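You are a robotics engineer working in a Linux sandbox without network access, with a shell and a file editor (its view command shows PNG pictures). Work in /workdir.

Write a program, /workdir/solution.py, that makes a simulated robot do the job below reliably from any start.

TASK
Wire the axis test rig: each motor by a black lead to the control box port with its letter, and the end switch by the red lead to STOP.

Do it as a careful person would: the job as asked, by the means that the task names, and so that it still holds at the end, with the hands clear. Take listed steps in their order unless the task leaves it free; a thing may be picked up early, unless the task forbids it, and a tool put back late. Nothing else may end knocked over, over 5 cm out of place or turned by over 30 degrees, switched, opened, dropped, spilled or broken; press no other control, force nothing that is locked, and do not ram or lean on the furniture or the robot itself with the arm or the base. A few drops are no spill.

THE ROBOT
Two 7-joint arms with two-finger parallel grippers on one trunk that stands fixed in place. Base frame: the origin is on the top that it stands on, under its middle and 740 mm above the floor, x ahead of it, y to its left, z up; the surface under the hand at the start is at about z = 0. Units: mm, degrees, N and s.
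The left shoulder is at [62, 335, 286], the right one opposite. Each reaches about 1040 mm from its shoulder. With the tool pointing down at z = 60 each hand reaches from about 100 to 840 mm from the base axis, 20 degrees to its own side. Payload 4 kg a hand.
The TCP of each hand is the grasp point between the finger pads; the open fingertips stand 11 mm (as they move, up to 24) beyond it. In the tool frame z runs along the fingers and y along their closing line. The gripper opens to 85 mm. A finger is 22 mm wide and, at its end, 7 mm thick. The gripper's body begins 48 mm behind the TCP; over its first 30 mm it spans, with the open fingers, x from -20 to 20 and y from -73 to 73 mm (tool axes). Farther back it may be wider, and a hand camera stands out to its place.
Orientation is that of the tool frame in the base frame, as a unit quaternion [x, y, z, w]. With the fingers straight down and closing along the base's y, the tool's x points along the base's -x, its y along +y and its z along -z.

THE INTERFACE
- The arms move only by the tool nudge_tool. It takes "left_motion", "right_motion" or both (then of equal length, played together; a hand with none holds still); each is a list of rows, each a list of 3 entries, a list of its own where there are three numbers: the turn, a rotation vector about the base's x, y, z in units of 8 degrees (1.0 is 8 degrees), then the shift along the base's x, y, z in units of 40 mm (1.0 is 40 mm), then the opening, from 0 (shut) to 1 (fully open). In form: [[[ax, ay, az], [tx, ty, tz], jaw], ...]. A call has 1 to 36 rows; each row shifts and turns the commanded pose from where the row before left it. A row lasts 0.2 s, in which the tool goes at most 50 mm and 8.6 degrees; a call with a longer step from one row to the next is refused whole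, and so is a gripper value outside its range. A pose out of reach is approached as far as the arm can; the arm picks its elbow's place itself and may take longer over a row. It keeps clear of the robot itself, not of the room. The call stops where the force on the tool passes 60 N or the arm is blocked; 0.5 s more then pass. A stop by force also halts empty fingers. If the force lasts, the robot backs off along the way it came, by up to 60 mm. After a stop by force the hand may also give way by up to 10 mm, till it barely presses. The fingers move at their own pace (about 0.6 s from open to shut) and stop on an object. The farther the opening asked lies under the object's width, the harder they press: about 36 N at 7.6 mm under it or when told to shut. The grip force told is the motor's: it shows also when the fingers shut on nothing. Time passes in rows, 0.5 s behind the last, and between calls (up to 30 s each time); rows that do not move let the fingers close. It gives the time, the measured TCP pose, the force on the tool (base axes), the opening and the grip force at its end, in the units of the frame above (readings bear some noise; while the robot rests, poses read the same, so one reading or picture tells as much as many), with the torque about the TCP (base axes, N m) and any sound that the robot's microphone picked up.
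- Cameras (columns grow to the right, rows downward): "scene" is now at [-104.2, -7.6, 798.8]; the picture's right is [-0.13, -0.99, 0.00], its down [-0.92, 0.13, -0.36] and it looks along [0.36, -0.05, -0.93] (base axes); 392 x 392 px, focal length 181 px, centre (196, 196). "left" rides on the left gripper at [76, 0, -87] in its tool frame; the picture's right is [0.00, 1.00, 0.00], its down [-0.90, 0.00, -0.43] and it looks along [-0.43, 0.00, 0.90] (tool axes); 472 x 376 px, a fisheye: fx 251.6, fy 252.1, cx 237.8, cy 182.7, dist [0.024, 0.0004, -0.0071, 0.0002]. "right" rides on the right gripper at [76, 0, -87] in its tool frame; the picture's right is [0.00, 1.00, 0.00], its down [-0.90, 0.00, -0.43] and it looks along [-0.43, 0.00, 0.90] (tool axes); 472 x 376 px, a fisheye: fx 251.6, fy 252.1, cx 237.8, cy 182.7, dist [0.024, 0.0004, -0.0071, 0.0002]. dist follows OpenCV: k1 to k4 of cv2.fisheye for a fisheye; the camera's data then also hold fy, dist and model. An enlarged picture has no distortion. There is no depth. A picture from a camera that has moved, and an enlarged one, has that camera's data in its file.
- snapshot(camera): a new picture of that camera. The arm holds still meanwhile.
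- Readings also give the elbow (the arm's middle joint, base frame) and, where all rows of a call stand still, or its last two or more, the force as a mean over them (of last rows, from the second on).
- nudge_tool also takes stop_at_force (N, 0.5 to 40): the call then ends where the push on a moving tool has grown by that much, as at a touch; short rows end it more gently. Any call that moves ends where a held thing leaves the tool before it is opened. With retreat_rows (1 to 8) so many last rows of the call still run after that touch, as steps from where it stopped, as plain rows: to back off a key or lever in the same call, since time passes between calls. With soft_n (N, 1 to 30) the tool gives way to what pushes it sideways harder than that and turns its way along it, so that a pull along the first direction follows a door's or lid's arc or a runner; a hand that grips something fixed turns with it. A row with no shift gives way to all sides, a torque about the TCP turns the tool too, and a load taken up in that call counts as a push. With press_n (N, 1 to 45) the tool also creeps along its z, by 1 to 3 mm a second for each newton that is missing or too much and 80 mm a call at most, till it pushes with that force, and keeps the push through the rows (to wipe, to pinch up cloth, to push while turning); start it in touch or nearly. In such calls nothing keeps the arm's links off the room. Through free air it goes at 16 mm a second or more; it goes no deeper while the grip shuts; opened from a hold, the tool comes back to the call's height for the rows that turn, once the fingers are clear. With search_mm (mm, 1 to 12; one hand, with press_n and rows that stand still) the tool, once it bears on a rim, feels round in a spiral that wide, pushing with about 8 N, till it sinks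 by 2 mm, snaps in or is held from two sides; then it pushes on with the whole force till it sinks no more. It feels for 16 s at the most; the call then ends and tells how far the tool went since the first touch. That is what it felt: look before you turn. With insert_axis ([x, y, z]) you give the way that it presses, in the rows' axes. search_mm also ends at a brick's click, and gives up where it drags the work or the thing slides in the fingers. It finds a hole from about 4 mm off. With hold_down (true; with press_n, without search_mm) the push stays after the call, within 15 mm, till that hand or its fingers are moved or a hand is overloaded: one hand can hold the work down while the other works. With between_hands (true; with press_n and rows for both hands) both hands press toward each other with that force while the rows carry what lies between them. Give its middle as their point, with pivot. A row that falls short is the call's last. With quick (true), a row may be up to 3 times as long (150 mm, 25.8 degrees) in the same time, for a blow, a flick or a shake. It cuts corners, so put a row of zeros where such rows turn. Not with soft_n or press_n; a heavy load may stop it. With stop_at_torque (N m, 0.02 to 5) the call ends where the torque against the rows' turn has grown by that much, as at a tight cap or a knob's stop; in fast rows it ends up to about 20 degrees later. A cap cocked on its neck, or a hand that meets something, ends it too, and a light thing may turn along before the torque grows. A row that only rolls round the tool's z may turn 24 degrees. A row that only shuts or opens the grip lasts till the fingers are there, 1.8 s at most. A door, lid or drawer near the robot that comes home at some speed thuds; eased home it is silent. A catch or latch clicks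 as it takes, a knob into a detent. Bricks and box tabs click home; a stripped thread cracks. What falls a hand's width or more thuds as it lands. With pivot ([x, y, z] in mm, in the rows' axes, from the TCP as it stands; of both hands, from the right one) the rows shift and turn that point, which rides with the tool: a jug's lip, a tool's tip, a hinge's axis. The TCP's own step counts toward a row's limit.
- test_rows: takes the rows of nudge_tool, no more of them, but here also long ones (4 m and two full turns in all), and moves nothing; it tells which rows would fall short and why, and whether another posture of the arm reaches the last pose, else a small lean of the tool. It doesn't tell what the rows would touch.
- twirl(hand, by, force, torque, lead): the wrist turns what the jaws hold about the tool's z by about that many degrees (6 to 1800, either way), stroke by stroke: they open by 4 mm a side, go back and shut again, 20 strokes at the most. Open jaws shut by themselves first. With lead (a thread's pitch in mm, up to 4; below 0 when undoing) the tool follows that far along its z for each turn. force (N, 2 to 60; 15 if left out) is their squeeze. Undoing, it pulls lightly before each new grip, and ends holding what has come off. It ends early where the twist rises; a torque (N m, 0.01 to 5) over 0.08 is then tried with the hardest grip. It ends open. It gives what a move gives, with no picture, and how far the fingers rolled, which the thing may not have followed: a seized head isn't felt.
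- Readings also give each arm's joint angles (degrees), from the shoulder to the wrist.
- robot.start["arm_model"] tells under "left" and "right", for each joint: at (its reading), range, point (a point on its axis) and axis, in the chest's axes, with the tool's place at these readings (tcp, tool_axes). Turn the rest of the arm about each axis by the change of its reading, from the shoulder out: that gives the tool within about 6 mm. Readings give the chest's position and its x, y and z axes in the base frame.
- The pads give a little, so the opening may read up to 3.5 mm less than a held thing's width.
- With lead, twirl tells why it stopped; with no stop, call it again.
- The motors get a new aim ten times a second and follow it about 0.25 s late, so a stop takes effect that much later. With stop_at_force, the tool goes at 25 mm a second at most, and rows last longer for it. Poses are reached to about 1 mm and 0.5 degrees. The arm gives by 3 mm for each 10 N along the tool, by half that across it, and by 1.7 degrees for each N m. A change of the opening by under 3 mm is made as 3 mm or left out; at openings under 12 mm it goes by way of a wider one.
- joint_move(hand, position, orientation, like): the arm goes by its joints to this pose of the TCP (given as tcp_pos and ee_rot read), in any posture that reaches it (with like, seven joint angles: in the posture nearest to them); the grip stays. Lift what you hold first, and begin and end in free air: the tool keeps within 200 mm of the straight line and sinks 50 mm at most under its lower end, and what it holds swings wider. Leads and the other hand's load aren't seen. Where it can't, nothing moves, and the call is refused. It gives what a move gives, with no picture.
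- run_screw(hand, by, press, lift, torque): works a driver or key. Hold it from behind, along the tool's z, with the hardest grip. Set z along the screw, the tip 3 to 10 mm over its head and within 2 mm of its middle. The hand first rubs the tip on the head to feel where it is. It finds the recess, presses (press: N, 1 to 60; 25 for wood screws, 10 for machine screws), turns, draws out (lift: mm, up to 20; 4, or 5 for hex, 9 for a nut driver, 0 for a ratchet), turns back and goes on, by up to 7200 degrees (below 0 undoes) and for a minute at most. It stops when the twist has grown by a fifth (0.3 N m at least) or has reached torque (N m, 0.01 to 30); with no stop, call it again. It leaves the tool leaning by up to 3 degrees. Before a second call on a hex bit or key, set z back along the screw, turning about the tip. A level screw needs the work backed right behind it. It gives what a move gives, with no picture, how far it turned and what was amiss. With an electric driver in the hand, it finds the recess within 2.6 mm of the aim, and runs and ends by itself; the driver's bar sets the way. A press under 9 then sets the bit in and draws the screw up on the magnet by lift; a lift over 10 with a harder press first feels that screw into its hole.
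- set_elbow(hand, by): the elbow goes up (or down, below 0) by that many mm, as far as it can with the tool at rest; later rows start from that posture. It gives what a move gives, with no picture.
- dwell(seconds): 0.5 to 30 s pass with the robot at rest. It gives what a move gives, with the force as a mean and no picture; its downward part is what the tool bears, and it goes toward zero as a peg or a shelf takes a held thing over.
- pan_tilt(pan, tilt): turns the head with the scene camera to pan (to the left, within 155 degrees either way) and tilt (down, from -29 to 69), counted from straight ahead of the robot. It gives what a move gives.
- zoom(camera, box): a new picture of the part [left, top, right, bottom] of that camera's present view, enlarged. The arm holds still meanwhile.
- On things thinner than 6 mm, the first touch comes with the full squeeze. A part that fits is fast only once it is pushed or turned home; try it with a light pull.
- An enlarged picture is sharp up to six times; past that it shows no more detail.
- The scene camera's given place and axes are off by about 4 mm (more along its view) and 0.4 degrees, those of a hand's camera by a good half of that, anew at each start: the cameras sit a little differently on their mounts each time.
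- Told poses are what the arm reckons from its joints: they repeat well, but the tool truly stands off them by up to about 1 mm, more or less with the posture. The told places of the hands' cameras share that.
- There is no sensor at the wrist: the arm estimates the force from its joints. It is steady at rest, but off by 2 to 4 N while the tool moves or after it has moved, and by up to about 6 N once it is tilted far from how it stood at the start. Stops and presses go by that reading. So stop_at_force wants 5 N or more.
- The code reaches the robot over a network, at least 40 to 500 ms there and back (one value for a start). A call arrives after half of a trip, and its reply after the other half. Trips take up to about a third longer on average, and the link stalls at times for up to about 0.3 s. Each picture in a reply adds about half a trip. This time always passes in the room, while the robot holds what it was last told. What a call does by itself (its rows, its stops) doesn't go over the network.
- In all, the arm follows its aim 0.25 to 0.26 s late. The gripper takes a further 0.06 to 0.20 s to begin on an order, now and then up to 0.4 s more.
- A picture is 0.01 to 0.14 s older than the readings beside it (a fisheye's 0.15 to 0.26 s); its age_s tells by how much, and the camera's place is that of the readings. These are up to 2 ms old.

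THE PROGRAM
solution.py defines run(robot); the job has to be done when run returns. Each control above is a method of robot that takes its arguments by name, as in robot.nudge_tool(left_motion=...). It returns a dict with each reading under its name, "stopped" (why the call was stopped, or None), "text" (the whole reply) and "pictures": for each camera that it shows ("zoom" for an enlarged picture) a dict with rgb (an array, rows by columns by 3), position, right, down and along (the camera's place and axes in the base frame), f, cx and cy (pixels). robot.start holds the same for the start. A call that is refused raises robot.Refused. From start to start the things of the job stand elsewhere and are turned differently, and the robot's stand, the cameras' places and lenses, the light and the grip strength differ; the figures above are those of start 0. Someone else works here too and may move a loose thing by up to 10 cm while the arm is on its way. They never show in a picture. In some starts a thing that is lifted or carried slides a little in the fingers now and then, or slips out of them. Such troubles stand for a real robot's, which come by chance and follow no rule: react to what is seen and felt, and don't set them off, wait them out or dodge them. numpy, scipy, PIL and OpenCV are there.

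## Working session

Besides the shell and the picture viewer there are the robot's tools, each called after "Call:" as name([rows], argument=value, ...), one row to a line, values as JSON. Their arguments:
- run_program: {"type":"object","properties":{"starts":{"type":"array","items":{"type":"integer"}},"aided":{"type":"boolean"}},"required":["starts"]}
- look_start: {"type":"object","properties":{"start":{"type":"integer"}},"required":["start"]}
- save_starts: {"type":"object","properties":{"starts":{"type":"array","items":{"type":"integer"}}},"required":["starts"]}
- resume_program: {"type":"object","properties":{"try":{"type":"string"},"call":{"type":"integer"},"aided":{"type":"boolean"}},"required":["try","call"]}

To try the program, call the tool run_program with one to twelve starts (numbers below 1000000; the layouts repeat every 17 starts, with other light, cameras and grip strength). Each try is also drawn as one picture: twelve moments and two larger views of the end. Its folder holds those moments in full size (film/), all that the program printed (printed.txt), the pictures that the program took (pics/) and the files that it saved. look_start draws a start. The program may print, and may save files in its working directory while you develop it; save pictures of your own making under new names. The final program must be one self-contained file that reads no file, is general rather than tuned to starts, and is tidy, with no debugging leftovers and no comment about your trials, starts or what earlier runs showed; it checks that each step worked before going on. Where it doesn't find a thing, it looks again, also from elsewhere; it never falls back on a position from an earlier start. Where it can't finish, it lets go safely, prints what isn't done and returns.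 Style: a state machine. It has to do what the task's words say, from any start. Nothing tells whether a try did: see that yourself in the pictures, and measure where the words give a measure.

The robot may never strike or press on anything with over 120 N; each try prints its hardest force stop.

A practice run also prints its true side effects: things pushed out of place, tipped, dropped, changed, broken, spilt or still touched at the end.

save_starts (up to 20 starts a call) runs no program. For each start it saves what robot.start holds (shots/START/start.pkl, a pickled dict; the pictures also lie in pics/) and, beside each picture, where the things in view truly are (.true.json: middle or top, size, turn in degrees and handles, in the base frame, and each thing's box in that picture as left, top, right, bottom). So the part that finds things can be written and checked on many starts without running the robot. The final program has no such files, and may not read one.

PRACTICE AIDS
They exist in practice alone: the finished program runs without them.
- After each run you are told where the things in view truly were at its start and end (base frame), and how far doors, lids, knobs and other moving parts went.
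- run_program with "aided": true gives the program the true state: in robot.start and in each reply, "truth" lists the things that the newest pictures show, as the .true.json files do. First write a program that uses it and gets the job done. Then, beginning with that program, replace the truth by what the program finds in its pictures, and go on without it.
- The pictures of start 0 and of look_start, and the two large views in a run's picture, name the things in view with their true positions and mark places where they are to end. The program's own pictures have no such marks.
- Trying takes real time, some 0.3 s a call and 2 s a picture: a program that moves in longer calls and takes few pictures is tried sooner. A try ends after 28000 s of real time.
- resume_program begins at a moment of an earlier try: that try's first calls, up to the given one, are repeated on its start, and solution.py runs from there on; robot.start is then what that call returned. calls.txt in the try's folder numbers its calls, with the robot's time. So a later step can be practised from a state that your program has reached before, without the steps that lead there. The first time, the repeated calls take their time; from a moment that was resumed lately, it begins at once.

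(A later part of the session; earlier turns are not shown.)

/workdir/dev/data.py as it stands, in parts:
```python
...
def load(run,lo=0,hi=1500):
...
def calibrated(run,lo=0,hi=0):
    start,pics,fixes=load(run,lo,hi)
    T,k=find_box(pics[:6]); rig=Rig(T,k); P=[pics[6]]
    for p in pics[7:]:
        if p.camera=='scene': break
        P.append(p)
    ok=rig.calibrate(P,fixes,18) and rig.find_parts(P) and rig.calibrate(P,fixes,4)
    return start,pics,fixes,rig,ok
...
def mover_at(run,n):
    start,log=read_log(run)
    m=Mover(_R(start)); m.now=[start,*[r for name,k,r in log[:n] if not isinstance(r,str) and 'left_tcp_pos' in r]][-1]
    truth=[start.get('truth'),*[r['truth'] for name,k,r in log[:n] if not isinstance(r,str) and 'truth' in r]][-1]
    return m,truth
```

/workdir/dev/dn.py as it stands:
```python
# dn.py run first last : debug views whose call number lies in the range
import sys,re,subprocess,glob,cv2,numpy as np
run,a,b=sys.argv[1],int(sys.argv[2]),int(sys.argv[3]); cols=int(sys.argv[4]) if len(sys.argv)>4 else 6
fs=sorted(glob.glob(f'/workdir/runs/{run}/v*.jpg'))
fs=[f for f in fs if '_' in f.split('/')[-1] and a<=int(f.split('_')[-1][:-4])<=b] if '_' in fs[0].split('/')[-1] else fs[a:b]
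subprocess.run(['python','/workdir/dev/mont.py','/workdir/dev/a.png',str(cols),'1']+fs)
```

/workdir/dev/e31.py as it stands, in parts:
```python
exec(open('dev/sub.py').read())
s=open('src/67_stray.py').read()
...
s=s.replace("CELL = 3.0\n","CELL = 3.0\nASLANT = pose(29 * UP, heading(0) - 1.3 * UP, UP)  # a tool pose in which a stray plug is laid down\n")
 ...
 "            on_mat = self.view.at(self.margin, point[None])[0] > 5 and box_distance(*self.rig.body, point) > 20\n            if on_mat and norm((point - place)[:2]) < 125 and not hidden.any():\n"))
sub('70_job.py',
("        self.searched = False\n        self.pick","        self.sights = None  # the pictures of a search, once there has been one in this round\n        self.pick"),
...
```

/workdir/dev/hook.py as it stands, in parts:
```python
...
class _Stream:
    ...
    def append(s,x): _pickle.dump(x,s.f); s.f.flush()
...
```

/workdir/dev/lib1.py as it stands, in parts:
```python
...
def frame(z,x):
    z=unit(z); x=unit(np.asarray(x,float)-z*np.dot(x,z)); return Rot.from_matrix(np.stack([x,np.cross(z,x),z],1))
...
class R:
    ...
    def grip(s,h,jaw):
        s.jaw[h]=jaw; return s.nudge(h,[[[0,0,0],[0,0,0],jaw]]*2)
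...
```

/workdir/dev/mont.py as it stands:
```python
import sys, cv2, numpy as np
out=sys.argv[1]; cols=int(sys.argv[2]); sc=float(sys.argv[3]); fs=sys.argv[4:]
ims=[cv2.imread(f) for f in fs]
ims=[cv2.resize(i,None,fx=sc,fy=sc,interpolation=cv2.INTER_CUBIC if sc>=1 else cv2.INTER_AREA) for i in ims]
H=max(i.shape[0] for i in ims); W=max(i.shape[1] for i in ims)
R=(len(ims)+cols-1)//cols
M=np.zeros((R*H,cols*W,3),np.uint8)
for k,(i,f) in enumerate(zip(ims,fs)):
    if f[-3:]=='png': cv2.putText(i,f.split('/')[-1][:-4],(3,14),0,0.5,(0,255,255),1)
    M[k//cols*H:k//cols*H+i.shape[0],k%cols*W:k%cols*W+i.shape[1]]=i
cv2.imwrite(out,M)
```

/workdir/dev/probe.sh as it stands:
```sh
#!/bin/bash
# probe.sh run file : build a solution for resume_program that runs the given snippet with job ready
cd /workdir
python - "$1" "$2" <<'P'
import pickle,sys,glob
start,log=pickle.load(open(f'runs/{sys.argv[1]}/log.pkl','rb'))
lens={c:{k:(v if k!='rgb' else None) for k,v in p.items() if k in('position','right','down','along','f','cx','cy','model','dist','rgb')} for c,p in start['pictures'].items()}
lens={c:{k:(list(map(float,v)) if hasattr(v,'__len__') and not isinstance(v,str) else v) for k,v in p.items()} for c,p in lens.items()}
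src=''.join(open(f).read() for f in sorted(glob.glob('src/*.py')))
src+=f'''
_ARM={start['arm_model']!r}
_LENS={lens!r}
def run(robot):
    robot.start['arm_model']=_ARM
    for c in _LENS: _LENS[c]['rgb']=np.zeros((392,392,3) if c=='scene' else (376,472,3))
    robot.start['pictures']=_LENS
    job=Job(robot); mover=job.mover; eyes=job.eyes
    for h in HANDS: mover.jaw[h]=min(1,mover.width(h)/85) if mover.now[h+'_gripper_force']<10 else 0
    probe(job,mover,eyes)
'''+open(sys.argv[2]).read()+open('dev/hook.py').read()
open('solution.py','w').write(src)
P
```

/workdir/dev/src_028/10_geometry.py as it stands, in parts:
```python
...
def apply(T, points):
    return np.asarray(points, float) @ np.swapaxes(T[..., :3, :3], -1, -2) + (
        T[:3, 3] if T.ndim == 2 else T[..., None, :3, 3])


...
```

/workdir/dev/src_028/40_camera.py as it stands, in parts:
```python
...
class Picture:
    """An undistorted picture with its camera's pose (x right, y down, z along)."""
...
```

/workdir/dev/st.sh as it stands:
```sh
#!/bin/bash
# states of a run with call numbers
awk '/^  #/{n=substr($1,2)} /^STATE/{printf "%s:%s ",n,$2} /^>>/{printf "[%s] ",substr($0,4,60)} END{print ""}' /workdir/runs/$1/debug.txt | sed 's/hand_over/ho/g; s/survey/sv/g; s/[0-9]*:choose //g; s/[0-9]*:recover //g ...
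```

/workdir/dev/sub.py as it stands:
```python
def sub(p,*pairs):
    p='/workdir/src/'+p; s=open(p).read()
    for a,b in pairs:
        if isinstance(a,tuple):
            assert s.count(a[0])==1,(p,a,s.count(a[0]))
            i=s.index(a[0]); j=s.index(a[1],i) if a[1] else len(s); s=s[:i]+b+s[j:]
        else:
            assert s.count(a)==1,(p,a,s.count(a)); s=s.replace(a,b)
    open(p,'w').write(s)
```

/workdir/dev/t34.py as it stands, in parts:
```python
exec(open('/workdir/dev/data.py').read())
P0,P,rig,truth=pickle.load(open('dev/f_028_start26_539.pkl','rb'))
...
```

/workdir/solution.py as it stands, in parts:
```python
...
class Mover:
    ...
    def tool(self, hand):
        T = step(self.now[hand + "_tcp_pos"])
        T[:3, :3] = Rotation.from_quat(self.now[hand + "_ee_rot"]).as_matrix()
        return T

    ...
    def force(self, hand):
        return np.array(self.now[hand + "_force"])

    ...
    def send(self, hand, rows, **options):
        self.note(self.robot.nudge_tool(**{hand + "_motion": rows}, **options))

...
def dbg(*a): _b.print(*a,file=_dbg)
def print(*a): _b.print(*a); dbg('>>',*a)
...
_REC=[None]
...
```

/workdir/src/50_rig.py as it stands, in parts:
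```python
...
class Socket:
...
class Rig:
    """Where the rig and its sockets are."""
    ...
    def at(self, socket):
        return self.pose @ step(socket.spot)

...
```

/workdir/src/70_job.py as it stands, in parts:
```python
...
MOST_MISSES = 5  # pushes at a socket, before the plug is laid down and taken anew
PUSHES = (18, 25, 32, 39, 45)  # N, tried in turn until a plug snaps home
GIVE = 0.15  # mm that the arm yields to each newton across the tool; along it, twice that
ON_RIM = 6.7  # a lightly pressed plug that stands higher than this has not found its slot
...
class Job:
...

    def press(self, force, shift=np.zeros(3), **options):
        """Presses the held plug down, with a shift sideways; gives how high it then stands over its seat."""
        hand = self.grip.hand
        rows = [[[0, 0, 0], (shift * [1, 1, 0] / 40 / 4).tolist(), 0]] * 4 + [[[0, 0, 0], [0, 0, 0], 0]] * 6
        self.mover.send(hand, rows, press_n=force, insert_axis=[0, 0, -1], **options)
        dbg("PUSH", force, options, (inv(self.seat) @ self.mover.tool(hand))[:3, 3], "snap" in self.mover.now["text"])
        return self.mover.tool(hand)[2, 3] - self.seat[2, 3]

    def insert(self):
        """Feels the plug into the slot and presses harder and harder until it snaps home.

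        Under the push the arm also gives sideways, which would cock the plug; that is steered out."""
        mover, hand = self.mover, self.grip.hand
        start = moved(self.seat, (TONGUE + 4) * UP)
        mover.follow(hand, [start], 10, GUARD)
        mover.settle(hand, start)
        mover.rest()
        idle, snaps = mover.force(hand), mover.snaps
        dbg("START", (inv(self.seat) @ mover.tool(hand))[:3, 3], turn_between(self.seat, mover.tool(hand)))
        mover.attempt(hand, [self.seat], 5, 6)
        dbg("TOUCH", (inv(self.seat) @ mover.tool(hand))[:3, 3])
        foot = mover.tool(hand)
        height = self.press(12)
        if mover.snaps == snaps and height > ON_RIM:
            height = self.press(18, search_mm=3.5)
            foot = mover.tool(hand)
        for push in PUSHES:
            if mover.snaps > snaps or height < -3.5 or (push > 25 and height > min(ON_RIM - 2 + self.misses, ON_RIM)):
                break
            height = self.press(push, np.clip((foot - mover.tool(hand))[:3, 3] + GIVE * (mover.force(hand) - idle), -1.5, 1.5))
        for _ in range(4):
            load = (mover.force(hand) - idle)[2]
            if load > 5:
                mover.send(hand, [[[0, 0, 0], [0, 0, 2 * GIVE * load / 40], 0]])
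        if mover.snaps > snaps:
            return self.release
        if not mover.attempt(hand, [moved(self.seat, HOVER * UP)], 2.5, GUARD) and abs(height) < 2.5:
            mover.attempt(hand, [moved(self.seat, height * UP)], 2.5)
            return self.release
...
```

```bash
cd /workdir; for s in 17 27 30; do grep -B22 "does not go in" runs/028_start$s/debug.txt | grep -E "press_n|PUSH" | cut -c1-150 | head -7; awk '/does not go in/{f=1} f&&/^PUSH/{print; if(/True/) exit}' runs/028_start$s/debug.txt; echo; done
cat > dev/p_rock.py <<'EOF'
def probe(job,mover,eyes):
    hand='left' if mover.now['left_gripper_force']>10 else 'right'; mover.jaw[hand]=0
    T=mover.tool(hand); dbg(T)
    for t in _REC[0].truth or []:
        if t['name'].endswith('plug'): dbg(t)
    for axis in (0,1,2):
        for a in (3,-6,3):
            turn=T[:3,axis]*a
            mover.send(hand,[[(turn/8/3).tolist(),[0,0,0],0]]*3+[[[0,0,0],[0,0,0],0]]*3,press_n=22,insert_axis=[0,0,-1],pivot=(T[:3,2]*38).tolist())
            print(axis,a,mover.tool(hand)[:3,3],mover.force(hand),mover.now[hand+'_torque'],mover.snaps)
            if mover.snaps: return
EOF
sed -i "s/^start,log=pickle.load(open(f'runs\/{sys.argv\[1\]}\/log.pkl','rb'))/start=pickle.load(open(f'runs\/{sys.argv[1]}\/log.pkl','rb')); start=start[0] if isinstance(start,tuple) else start/" dev/probe.sh; timeout 200 dev/probe.sh 028_start17 dev/p_rock.py; tail -c 300 solution.py
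```

```text
  #350 nudge r {'press_n': 12} t778.5 p[293.5, -201.7, 97.9] F[-1.7, 0.8, 12.2] w16.0 q[32, 17, 10, 137, -16, 26, 89] 
PUSH 12 {} [ 0.8  0.4 -5.6] False
  #351 nudge r {'press_n': 18} t781.3 p[293.4, -201.7, 97.8] F[-1.1, -0.6, 17.9] w16.0 q[32, 17, 10, 138, -16, 26, 89] 
PUSH 18 {} [ 0.8  0.3 -5.5] False
  #352 nudge r {'press_n': 25} t784.1 p[293.5, -201.6, 97.7] F[-2.1, 1.1, 26.0] w16.0 q[32, 17, 10, 138, -16, 26, 89] 
PUSH 25 {} [ 0.9  0.4 -5.4] False
  #353 nudge r {'press_n': 32} t786.8 p[293.2, -201.8, 96.0] F[-3.2, 0.9, 31.7] w16.0 q[32, 17, 10, 138, -17, 25, 90] 
PUSH 12 {} [ 0.1  0.1 -3. ] False
PUSH 18 {} [-0.4  0.1  1. ] True

  #460 nudge r {'press_n': 12} t991.6 p[235.0, 114.9, 94.2] F[-0.1, -1.4, 10.7] w16.0 q[83, 39, 20, 96, -14, 50, 41] 
PUSH 12 {} [ 0.5  0.2 -5.8] False
  #461 nudge r {'press_n': 18} t994.5 p[235.1, 115.0, 94.2] F[-1.1, -3.8, 18.6] w16.0 q[82, 39, 20, 96, -14, 50, 41] 
PUSH 18 {} [ 0.6  0.3 -5.8] False
  #462 nudge r {'press_n': 25} t997.3 p[235.1, 115.0, 94.2] F[-1.9, -5.3, 24.5] w16.0 q[82, 39, 20, 96, -14, 50, 41] 
PUSH 25 {} [ 0.6  0.3 -5.8] False
  #463 nudge r {'press_n': 32} t1000.1 p[234.5, 115.7, 93.6] F[-2.7, -6.1, 33.2] w16.0 q[82, 39, 20, 96, -14, 49, 41] 
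PUSH 12 {} [-0.6  0.1 -3.1] False
PUSH 18 {} [-0.5  0.1  0.9] True

  #437 nudge r {'press_n': 12} t859.2 p[249.1, 183.8, 94.9] F[-3.3, -6.9, 12.7] w16.0 q[71, 44, 3, 82, -4, 53, -140] 
PUSH 12 {} [ 0.5 -0.  -5.5] False
  #438 nudge r {'press_n': 18} t862.0 p[249.2, 183.8, 94.8] F[-5.2, -8.9, 17.9] w16.0 q[71, 44, 3, 82, -4, 53, -140] 
PUSH 18 {} [ 0.6 -0.1 -5.5] False
  #439 nudge r {'press_n': 25} t864.6 p[248.3, 185.5, 93.9] F[-5.5, -9.6, 25.7] w16.0 q[71, 44, 4, 83, -4, 53, -140] 
PUSH 25 {} [-1.3  0.2 -4.5] False
  #440 nudge r {'press_n': 32} t867.2 p[248.4, 186.0, 92.4] F[-6.3, -7.8, 32.1] w16.0 q[71, 44, 3, 83, -5, 52, -140] 
PUSH 12 {} [-0.5 -0.1 -3.2] False
PUSH 18 {} [-0.1 -0.1  0.6] True

200)
    rec=_Rec(robot); t0=_time.process_time(); _REC[0]=rec; _fits[0]=_Stream('fits.pkl')
    try: _run(rec)
    except BaseException: print(_tb.format_exc())
    finally:
        print('cpu',round(_time.process_time()-t0,1),'calls',rec.n,'MB',__import__('resource').getrusage(0).ru_maxrss//1000)
```

Call:
resume_program(try="028_start17", call=351, aided=true)

```text
start 17: the program ran to its end; ended at 797 s after 8 calls; force stops 0; side effects: rig lead y b is still touched; picture: runs/029_start17/film.png
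truly, at the start (base frame, mm): black motor lead middle [63.0, -110.0, 11.0]; black motor lead middle [5.0, -199.0, 14.0]; black motor lead middle [419.0, 231.0, 6.0]; motor plug middle [342.0, 173.0, 6.0], turned 161.0 degrees; motor plug middle [323.0, 209.0, 6.0], turned 161.0 degrees; red switch lead middle [178.0, -171.0, 13.0]; switch plug middle [164.0, -193.0, 6.0], turned 71.0 degrees; axis test rig middle [354.0, -158.0, 34.0], turned 101.0 degrees; yellow towel middle [253.0, -606.0, 19.0], its own corners [[196.0, -553.0, 1.0], [156.0, -627.0, 1.0], [375.0, -639.0, 1.0], [322.0, -476.0, 1.0]], 27% lying open
truly, at the end (base frame, mm): black motor lead middle [0.0, -140.0, 9.0]; motor plug middle [73.0, -209.0, 6.0], turned 10.0 degrees; motor plug middle [-9.0, -248.0, 6.0], turned -84.0 degrees; black motor lead middle [272.0, -293.0, 66.0]; motor plug middle [293.0, -200.0, 67.0], turned -79.0 degrees; black motor lead middle [324.0, -107.0, 73.0]; motor plug middle [282.0, -142.0, 67.0], turned 99.0 degrees; motor plug middle [365.0, -119.0, 79.0], turned 100.0 degrees; red switch lead middle [178.0, -171.0, 13.0]; switch plug middle [164.0, -193.0, 6.0], turned 71.0 degrees; switch plug middle [126.0, -181.0, 6.0], turned 27.0 degrees; axis test rig middle [354.0, -158.0, 34.0], turned 101.0 degrees; folded orange t-shirt middle [401.0, 613.0, 31.0], turned 91.0 degrees; folded orange t-shirt middle [395.0, 606.0, 10.0], turned 89.0 degrees; orange t-shirt middle [256.0, 393.0, 30.0], its own corners (two of the hem, then the upper outer ends) [[235.0, 316.0, 2.0], [284.0, 382.0, 5.0], [341.0, 381.0, 1.0], [166.0, 338.0, 1.0]], the middle of its top edge [280.0, 491.0, 9.0], 18% lying open; yellow towel middle [253.0, -606.0, 19.0], its own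 corners [[196.0, -553.0, 1.0], [156.0, -627.0, 1.0], [375.0, -639.0, 1.0], [322.0, -476.0, 1.0]], 27% lying open
0 3 [ 295.2 -201.2   97.7] [-3.4 -0.5 20.4] [-0.31, -0.25, 0.03] 0
0 -6 [ 291.8 -202.    97.1] [-1.2  0.8 21.9] [-0.44, 0.08, 0.16] 0
0 3 [ 293.4 -201.4   97. ] [-2.3 -1.3 22.8] [-0.24, -0.07, 0.25] 0
1 3 [ 293.4 -203.4   96.9] [-2.  -0.8 21. ] [-0.21, -0.04, 0.19] 0
1 -6 [ 293.5 -199.2   96.6] [-2.5 -2.8 22.4] [-0.02, -0.13, 0.08] 0
1 3 [ 293.4 -201.3   96.2] [-1.6 -1.1 21.5] [0.13, 0.01, 0.25] 0
2 3 [ 293.4 -201.1   95.8] [-2.2 -0.6 21.5] [0.08, -0.06, 0.43] 0
2 -6 [ 293.2 -201.4   89.8] [-2.8  0.9 20.3] [0.07, -0.07, 0.01] 1
cpu 0.0 calls 8 MB 96
```

```bash
cd /workdir; sed -i 's/for axis in (0,1,2)/for axis in (2,0,1)/; s/for a in (3,-6,3)/for a in (3,-6,9,-12,6) if axis==2 else (3,-6,3)/' dev/p_rock.py; timeout 200 dev/probe.sh 028_start27 dev/p_rock.py
```

```text
(no output)
```

Call:
resume_program(try="028_start27", call=461, aided=true)

```text
start 27: the program ran to its end; ended at 1001 s after 3 calls; force stops 0; side effects: rig lead z a is still touched; picture: runs/030_start27/film.png
truly, at the start (base frame, mm): black motor lead middle [385.0, 130.0, 6.0]; motor plug middle [370.0, 226.0, 6.0], turned 68.0 degrees; motor plug middle [410.0, 226.0, 6.0], turned 46.0 degrees; black motor lead middle [437.0, 176.0, 5.0]; motor plug middle [443.0, 274.0, 6.0], turned -10.0 degrees; motor plug middle [481.0, 263.0, 6.0], turned 51.0 degrees; black motor lead middle [42.0, -194.0, 8.0]; motor plug middle [131.0, -210.0, 6.0], turned 49.0 degrees; motor plug middle [121.0, -249.0, 6.0], turned -34.0 degrees; red switch lead middle [321.0, 157.0, 5.0]; switch plug middle [288.0, 248.0, 6.0], turned 50.0 degrees; switch plug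 middle [327.0, 255.0, 6.0], turned 50.0 degrees
truly, at the end (base frame, mm): black motor lead middle [171.0, 61.0, 127.0]; motor plug middle [149.0, 126.0, 79.0], turned 94.0 degrees; motor plug middle [238.0, 53.0, 67.0], turned -86.0 degrees; black motor lead middle [163.0, 6.0, 80.0]; motor plug middle [242.0, -7.0, 67.0], turned -89.0 degrees; motor plug middle [157.0, -18.0, 80.0], turned 93.0 degrees; black motor lead middle [258.0, 43.0, 63.0]; motor plug middle [235.0, 113.0, 67.0], turned -88.0 degrees; motor plug middle [360.0, 40.0, 8.0], turned 103.0 degrees; red switch lead middle [321.0, 157.0, 5.0]; switch plug middle [288.0, 248.0, 6.0], turned 99.0 degrees; switch plug middle [327.0, 255.0, 6.0], turned 50.0 degrees; axis test rig middle [172.0, 19.0, 34.0], turned -87.0 degrees; yellow towel middle [197.0, 556.0, 19.0], its own corners [[254.0, 503.0, 1.0], [294.0, 577.0, 1.0], [75.0, 589.0, 1.0], [127.0, 426.0, 1.0]], 27% lying open; orange terminal plug middle [262.0, 716.0, 18.0], turned -90.0 degrees; black terminal plug middle [304.0, 742.0, 18.0], turned -90.0 degrees
2 3 [234.7 115.   89.8] [-1.6 -5.  20.3] [-0.33, 0.17, -0.12] 0
2 -6 [234.9 114.9  89. ] [-2.  -5.1 22.1] [-0.36, 0.15, -0.34] 0
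2 9 [235.1 115.5  85.5] [-1.2 -4.8 23.5] [-0.47, 0.25, 0.02] 1
cpu 0.0 calls 3 MB 96
```

Call:
resume_program(try="028_start30", call=438, aided=true)

```text
start 30: the program ran to its end; ended at 866 s after 2 calls; force stops 0; side effects: rig lead z b is still touched; picture: runs/031_start30/film.png
truly, at the start (base frame, mm): black motor lead middle [443.0, 181.0, 14.0]; motor plug middle [420.0, 276.0, 6.0], turned -177.0 degrees; motor plug middle [460.0, 276.0, 6.0], turned 131.0 degrees; black motor lead middle [475.0, 126.0, 9.0]; motor plug middle [490.0, 215.0, 6.0], turned 139.0 degrees; motor plug middle [529.0, 206.0, 6.0], turned 51.0 degrees; black motor lead middle [95.0, -185.0, 12.0]; motor plug middle [161.0, -126.0, 6.0], turned 166.0 degrees; motor plug middle [185.0, -159.0, 6.0], turned -29.0 degrees; red switch lead middle [308.0, 272.0, 12.0]; switch plug middle [338.0, 353.0, 6.0], turned 157.0 degrees; switch plug middle [375.0, 338.0, 6.0], turned 40.0 degrees; axis test rig middle [202.0, 81.0, 34.0], turned -77.0 degrees
truly, at the end (base frame, mm): black motor lead middle [236.0, 13.0, 87.0]; motor plug middle [275.0, 68.0, 67.0], turned -79.0 degrees; motor plug middle [193.0, 43.0, 79.0], turned -79.0 degrees; black motor lead middle [213.0, 121.0, 148.0]; motor plug middle [262.0, 127.0, 67.0], turned -77.0 degrees; motor plug middle [160.0, 182.0, 79.0], turned -78.0 degrees; black motor lead middle [259.0, 235.0, 56.0]; motor plug middle [291.0, 153.0, 10.0], turned 28.0 degrees; motor plug middle [248.0, 185.0, 67.0], turned 105.0 degrees; red switch lead middle [308.0, 272.0, 12.0]; switch plug middle [338.0, 353.0, 6.0], turned 157.0 degrees; switch plug middle [375.0, 338.0, 6.0], turned 40.0 degrees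; axis test rig middle [202.0, 82.0, 34.0], turned -77.0 degrees; yellow towel middle [247.0, 606.0, 19.0], its own corners [[304.0, 553.0, 1.0], [344.0, 627.0, 1.0], [125.0, 639.0, 1.0], [177.0, 476.0, 1.0]], 27% lying open; orange terminal plug middle [312.0, 766.0, 18.0], turned -90.0 degrees; memory stick middle [268.0, 766.0, 28.0], turned -90.0 degrees
2 3 [249.1 184.9  92.5] [-4.5 -7.8 21.6] [-0.1, -0.41, 0.08] 0
2 -6 [248.9 184.6  88.1] [-3.6 -9.8 23.6] [0.16, -0.18, -0.23] 1
cpu 0.0 calls 2 MB 96
```

```bash
cd /workdir; grep -n "def fetch\|def find_none\|^PUSHES" src/70_job.py; cat > dev/e32.py <<'EOF'
exec(open('dev/sub.py').read())
sub('70_job.py',
("PUSHES = (18, 25, 32, 39, 45)  # N, tried in turn until a plug snaps home\n",
 "# Pushes (N), each with a twist of the plug (degrees); they are tried in turn until it snaps home.\n"
 "PUSHES = ((18, 0), (25, 0), (25, 3), (25, -6), (25, 9), (25, -12), (25, 6), (32, 0), (39, 0), (45, 0))\n"),
(("    def press(self, force","        dbg(\"PUSH\""),
'''    def press(self, force, shift=(0, 0, 0), twist=0, **options):
        """Presses the held plug down, with a shift sideways and a twist; gives how high it then stands."""
        hand = self.grip.hand
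        count = max(4, abs(twist))
        rows = [[[0, 0, twist / 8 / count], [shift[0] / 40 / count, shift[1] / 40 / count, 0], 0]] * count
        if twist:
            options["pivot"] = (self.mover.tool(hand)[:3, :3] @ self.grip.frame[:3, 3]).tolist()
        self.mover.send(hand, rows + [[[0, 0, 0], [0, 0, 0], 0]] * 6, press_n=force, insert_axis=[0, 0, -1], **options)
'''),
('dbg("PUSH", force, options,','dbg("PUSH", force, twist, "search_mm" in options,'),
("        for push in PUSHES:\n","        for push, twist in PUSHES:\n"),
("            height = self.press(push, np.clip((foot - mover.tool(hand))[:3, 3] + GIVE * (mover.force(hand) - idle), -1.5, 1.5))\n",
 "            drift = (mover.tool(hand) - foot) @ self.grip.frame[:, 3] - GIVE * np.r_[mover.force(hand) - idle, 0]\n"
 "            height = self.press(push, np.clip(-drift, -1.5, 1.5).tolist(), twist)\n"),
("        Under the push the arm also gives sideways, which would cock the plug; that is steered out.\"\"\"",
 "        Under the push the arm also gives sideways, which would cock the plug; that is steered out.\n        A plug that sticks all the same is twisted a little to and fro.\"\"\""))
EOF
python dev/e32.py && dev/build.sh
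cat > dev/mkstate.py <<'EOF'
# mkstate.py run n : the job's knowledge at call n, for a probe
exec(open('/workdir/dev/data.py').read())
run,n=sys.argv[1],int(sys.argv[2])
start,pics,fixes,rig,ok=calibrated(run)
P0=[pics[6]]
for p in pics[7:]:
    if p.camera=='scene': break
    P0.append(p)
pairs=rig.pairs(P0); S=rig.ports+rig.parts
m,truth=mover_at(run,n)
filled=[any(norm(t['centre']-apply(rig.at(s),(0,0,10)))<8 for t in truth if t['name'].endswith('plug')) for s in S]
print(filled)
pickle.dump(dict(pose=rig.pose,sockets=[(s.colour,s.spot,f) for s,f in zip(S,filled)],pairs=[(S.index(a),S.index(b)) for a,b in pairs],fixes=fixes,
  bare=[{k:v for k,v in vars(p).items() if k in('camera','rgb','told','f','middle','balls','fingers')} for p in P0]),open('/workdir/dev/state.pkl','wb'))
EOF
cat > dev/p_job.py <<'EOF'
def probe(job,mover,eyes):
    d=_pickle.load(open('/workdir/dev/state.pkl','rb'))
    eyes.fixes.update(d['fixes']); rig=Rig(d['pose'],3); S=[Socket(*s) for s in d['sockets']]
    rig.ports,rig.parts=S[:4],S[4:]; P=[]
    for v in d['bare']:
        p=Picture.__new__(Picture); vars(p).update(v); p.fixes=eyes.fixes; P.append(p)
    rig.bare=P,rig.pose; job.rig=rig; job.pairs=[(S[a],S[b]) for a,b in d['pairs']]
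    mover.things=[rig.body]
    job.pairs=[p for p in job.pairs if p[0].colour=='white']
    real=job.find_rig
    def first():
        job.find_rig=real; return job.survey
    job.find_rig=first
    job.run()
EOF
timeout 300 python dev/mkstate.py 028_start26 574 && timeout 200 dev/probe.sh 028_start26 dev/p_job.py && python -c "import solution"
```

```text
8:PUSHES = (18, 25, 32, 39, 45)  # N, tried in turn until a plug snaps home
214:    def find_none(self):
260:    def fetch(self):
[True, True, True, False, False, True, True, False]
```

Call:
resume_program(try="028_start26", call=528, aided=true)

```text
start 26: the program ran to its end; ended at 2603 s after 916 calls; force stops 0; side effects: none; picture: runs/032_start26/film.png
truly, at the start (base frame, mm): black motor lead middle [96.0, -166.0, 12.0]; motor plug middle [78.0, -221.0, 6.0], turned 74.0 degrees; motor plug middle [39.0, -212.0, 6.0], turned 169.0 degrees; black motor lead middle [-27.0, -183.0, 16.0]; black motor lead middle [309.0, 166.0, 15.0]; motor plug middle [228.0, 121.0, 6.0], turned 151.0 degrees; motor plug middle [211.0, 157.0, 6.0], turned 122.0 degrees; red switch lead middle [165.0, -211.0, 17.0]; switch plug middle [162.0, -260.0, 6.0], turned -14.0 degrees; switch plug middle [122.0, -254.0, 6.0], turned -145.0 degrees; axis test rig middle [345.0, -158.0, 34.0], turned 119.0 degrees; yellow towel middle [253.0, -606.0, 19.0], its own corners [[196.0, -553.0, 1.0], [156.0, -627.0, 1.0], [375.0, -639.0, 1.0], [322.0, -476.0, 1.0]], 27% lying open
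truly, at the end (base frame, mm): black motor lead middle [360.0, -254.0, 98.0]; motor plug middle [412.0, -246.0, 79.0], turned 119.0 degrees; motor plug middle [300.0, -218.0, 67.0], turned -61.0 degrees; black motor lead middle [371.0, -282.0, 110.0]; motor plug middle [328.0, -270.0, 67.0], turned -62.0 degrees; motor plug middle [352.0, -334.0, 19.0], turned 111.0 degrees; black motor lead middle [275.0, -97.0, 101.0]; motor plug middle [344.0, -119.0, 79.0], turned -63.0 degrees; motor plug middle [271.0, -165.0, 67.0], turned 119.0 degrees; red switch lead middle [165.0, -211.0, 17.0]; switch plug middle [162.0, -260.0, 6.0], turned -14.0 degrees; switch plug middle [122.0, -254.0, 6.0], turned -145.0 degrees; folded orange t-shirt middle [401.0, 613.0, 31.0], turned 91.0 degrees; folded orange t-shirt middle [395.0, 606.0, 10.0], turned 89.0 degrees; orange t-shirt middle [256.0, 393.0, 30.0], its own corners (two of the hem, then the upper outer ends) [[235.0, 316.0, 2.0], [284.0, 382.0, 5.0], [341.0, 381.0, 1.0], [166.0, 338.0, 1.0]], the middle of its top edge [280.0, 491.0, 9.0], 18% lying open; yellow towel middle [255.0, -594.0, 15.0], its own corners [[194.0, -551.0, 1.0], [153.0, -628.0, 1.0], [404.0, -604.0, 1.0], [327.0, -470.0, 1.0]], 29% lying open
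measure: there is no plug where one was seen
fetch: the fingers missed the stray plug
fetch: the fingers missed the stray plug
fetch: the fingers missed the stray plug
fetch: the fingers missed the stray plug
fetch: the fingers missed the stray plug
fetch: the fingers missed the stray plug
fetch: the fingers missed the stray plug
fetch: the fingers missed the stray plug
fetch: the fingers missed the stray plug
fetch: the right arm did not arrive (stopped in row 2 (right hand): the force on the tool changed by as much as was asked; the commanded pose now lies on the row's line, as far along as the tool got)
fetch: the fingers missed the stray plug
Not done: 1 plugs are not in their sockets.
cpu 171.4 calls 916 MB 407
```

```bash
cd /workdir; dev/st.sh 032_start26; grep -E "^(STRAYS|GRAB|FIT lying|PICK|PLUGS|SNAG)" runs/032_start26/debug.txt | cut -c1-230; python dev/dn.py 032_start26 0 1000 8
```

```text
:first :sv 11:search 47:fetch 65:lay_down 75:sv 86:search 123:me [me: there is no plug where one was seen] 136:sv 144:search 179:fetch [fetch: the fingers missed the stray plug] 205:sv 213:search 246:fetch [fetch: the fingers missed the stray plug] 271:sv 279:search 316:fetch [fetch: the fingers missed the stray plug] 342:sv 350:search 386:fetch [fetch: the fingers missed the stray plug] 412:sv 420:search 456:fetch [fetch: the fingers missed the stray plug] 482:sv 490:search 526:fetch [fetch: the fingers missed the stray plug] 552:sv 560:search 597:fetch [fetch: the fingers missed the stray plug] 623:sv 631:search 665:fetch [fetch: the fingers missed the stray plug] 691:sv 699:search 735:fetch [fetch: the fingers missed the stray plug] 760:sv 768:search 806:fetch [fetch: the right arm did not arrive (stopped in row 2 (right] 838:sv 846:search 882:fetch [fetch: the fingers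 missed the stray plug] 908:sv [Not done: 1 plugs are not in their sockets.] [cpu 171.4 calls 916 MB 407] 
PLUGS [([319.0, -512.0], 0.47)]
PLUGS []
STRAYS [(array([ 335. , -221.4,   72.9]), np.float32(0.7999007)), (array([ 337.6, -524.2,   30.9]), np.float32(0.70538026)), (array([ 274.8, -570. ,   39.9]), np.float32(0.6882857)), (array([ 315.1, -509.4,    6.9]), np.float32(0.
FIT lying (np.float64(0.12), array([   0.3,    0.7,    0.7,   -0.3,   -0.6,    0.7,    0.9,   -0.4,    0. ,  338.5, -239.5,   65.5]))
GRAB [ 335.  -221.4   72.9] False 0.5258375956025445 [ 335.2 -221.4   83.2] 16.5
PLUGS []
PLUGS [([420.0, -304.0], 0.56)]
PICK right [ 419.5 -303.5    5.5] -4.10902789634485 False
FIT lying (np.float64(0.3924050632911392), array([   0.8,   -0.2,    0.5,    0.3,   -0.7,   -0.7,    0.5,    0.7,   -0.5,  406.4, -289.1,    8.7]))
PLUGS [([319.0, -512.0], 0.48)]
PLUGS []
STRAYS [(array([ 337.4, -524.3,   30.9]), np.float32(0.6953575)), (array([ 274.4, -570.3,   39.9]), np.float32(0.66686106)), (array([ 314.8, -509.5,    6.9]), np.float32(0.5911023)), (array([ 289.9, -549.8,    6.9]), np.float32(0.
FIT lying (np.float64(0.3076923076923077), array([   0.4,   -0.9,    0.1,   -0. ,   -0.1,   -1. ,    0.9,    0.4,   -0.1,  341.2, -527.3,   19.3]))
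GRAB [ 337.4 -524.3   30.9] False 0.5860806860904165 [ 337.5 -523.9   33.2] 2.5
PLUGS []
PLUGS []
STRAYS [(array([ 274.6, -569.7,   39.9]), np.float32(0.6643478)), (array([ 313.9, -502.4,    6.9]), np.float32(0.61395216)), (array([ 310.8, -551.2,   48.9]), np.float32(0.48734108)), (array([ 245.9, -587.1,   54.9]), np.float32(0
FIT lying (np.float64(0.25), array([  -0.1,    0. ,    1. ,   -0.7,   -0.7,   -0.1,    0.7,   -0.7,    0.1,  277.1, -578.7,    6.9]))
GRAB [ 274.6 -569.7   39.9] False 0.609766591211925 [ 274.5 -569.9   41.7] 2.5
PLUGS []
PLUGS [([16.0, -0.0], 0.7)]
STRAYS [(array([ 313.9, -499.7,    6.9]), np.float32(0.62039113)), (array([ 305.4, -553.5,   36.9]), np.float32(0.5347572)), (array([ 217.7, -556.3,   24.9]), np.float32(0.5099362))]
FIT lying (np.float64(0.2625), array([   0.7,    0.7,   -0. ,    0.3,   -0.4,   -0.9,   -0.6,    0.6,   -0.5,  302.1, -508.8,    8.8]))
GRAB [ 313.9 -499.7    6.9] False 0.6597378059590098 [ 313.9 -500.6   26.7] 2.0
PLUGS []
PLUGS [([-11.0, -24.0], 0.58)]
STRAYS [(array([ 309. , -551.9,   30.9]), np.float32(0.66735166)), (array([ 217.9, -556.7,   21.9]), np.float32(0.6392455))]
FIT lying (np.float64(0.1698630136986301), array([   0.6,    0.7,   -0.2,   -0.4,    0.2,   -0.9,   -0.6,    0.6,    0.4,  301.3, -555.1,   31.5]))
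GRAB [ 309.  -551.9   30.9] False 0.5717741898313805 [ 309.4 -551.9   33.6] 2.0
PLUGS []
PLUGS []
STRAYS [(array([ 218.6, -559. ,   18.9]), np.float32(0.6289931))]
FIT lying None
GRAB [ 218.6 -559.    18.9] False 0.6377845983138725 [ 218.6 -559.    26.4] 2.5
PLUGS []
PLUGS []
STRAYS [(array([ 214. , -549.1,    6.9]), np.float32(0.68128633)), (array([ 305.3, -554.6,   27.9]), np.float32(0.45422667)), (array([ 273.4, -571.3,   30.9]), np.float32(0.42800003))]
FIT lying None
GRAB [ 214.  -549.1    6.9] False 0.8684431405140622 [ 213.4 -549.6   26. ] 2.5
PLUGS []
PLUGS []
STRAYS [(array([ 213.2, -547.8,    6.9]), np.float32(0.5811027)), (array([ 224.9, -568.7,   27.9]), np.float32(0.4940005)), (array([ 305.5, -554.2,   27.9]), np.float32(0.46160698)), (array([ 273.7, -571. ,   30.9]), np.float32(0.
FIT lying None
GRAB [ 213.2 -547.8    6.9] False 0.9841904061612257 [ 212.9 -547.5   26.4] 2.0
PLUGS [([258.0, -587.0], 0.56)]
PLUGS []
STRAYS [(array([ 213.5, -548.3,    6.9]), np.float32(0.61451614)), (array([ 224.9, -569.9,   24.9]), np.float32(0.5162957)), (array([ 273.7, -570.9,   30.9]), np.float32(0.4407956)), (array([ 305.5, -554.2,   27.9]), np.float32(0.
FIT lying (np.float64(0.25), array([  -0.7,    0.3,    0.7,    0.4,   -0.7,    0.6,    0.6,    0.7,    0.4,  224. , -589.2,   15.5]))
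GRAB [ 224.9 -569.9   24.9] False 0.6763896896192778 [ 225.1 -569.6   26.4] 2.0
PLUGS [([254.0, -592.0], 0.64)]
PLUGS []
STRAYS [(array([ 213.1, -548.1,    6.9]), np.float32(0.6868928)), (array([ 272.7, -571.7,   30.9]), np.float32(0.4861186))]
FIT lying None
GRAB [ 213.1 -548.1    6.9] False 1.0229408475153545 [ 213.  -548.7   26.4] 2.5
PLUGS []
PLUGS []
STRAYS [(array([ 304.7, -554.3,   27.9]), np.float32(0.43882674)), (array([ 441.4, -227.7,    6.9]), np.float32(0.42348891))]
FIT lying (np.float64(0.4383561643835616), array([   0.7,    0.1,    0.7,   -0.5,   -0.6,    0.6,    0.5,   -0.8,   -0.4,  438.5, -245.3,   55.6]))
GRAB [ 441.4 -227.7    6.9] False -2.8718633653290073 [ 441.8 -228.5   35.4] 50.1
SNAG [-0.3 -0.6  1. ] [ 0.6 -0.4 -0. ]
PLUGS []
PLUGS []
STRAYS [(array([ 305. , -554.4,   27.9]), np.float32(0.4388947)), (array([ 441.8, -228.5,    6.9]), np.float32(0.42196977))]
FIT lying (np.float64(0.21621621621621623), array([   0.8,    0.2,    0.5,    0.6,   -0.6,   -0.5,    0.2,    0.7,   -0.7,  306.3, -551.2,    9.2]))
GRAB [ 305.  -554.4   27.9] False 0.7797970141212931 [ 305.4 -554.6   30.1] 2.5
```

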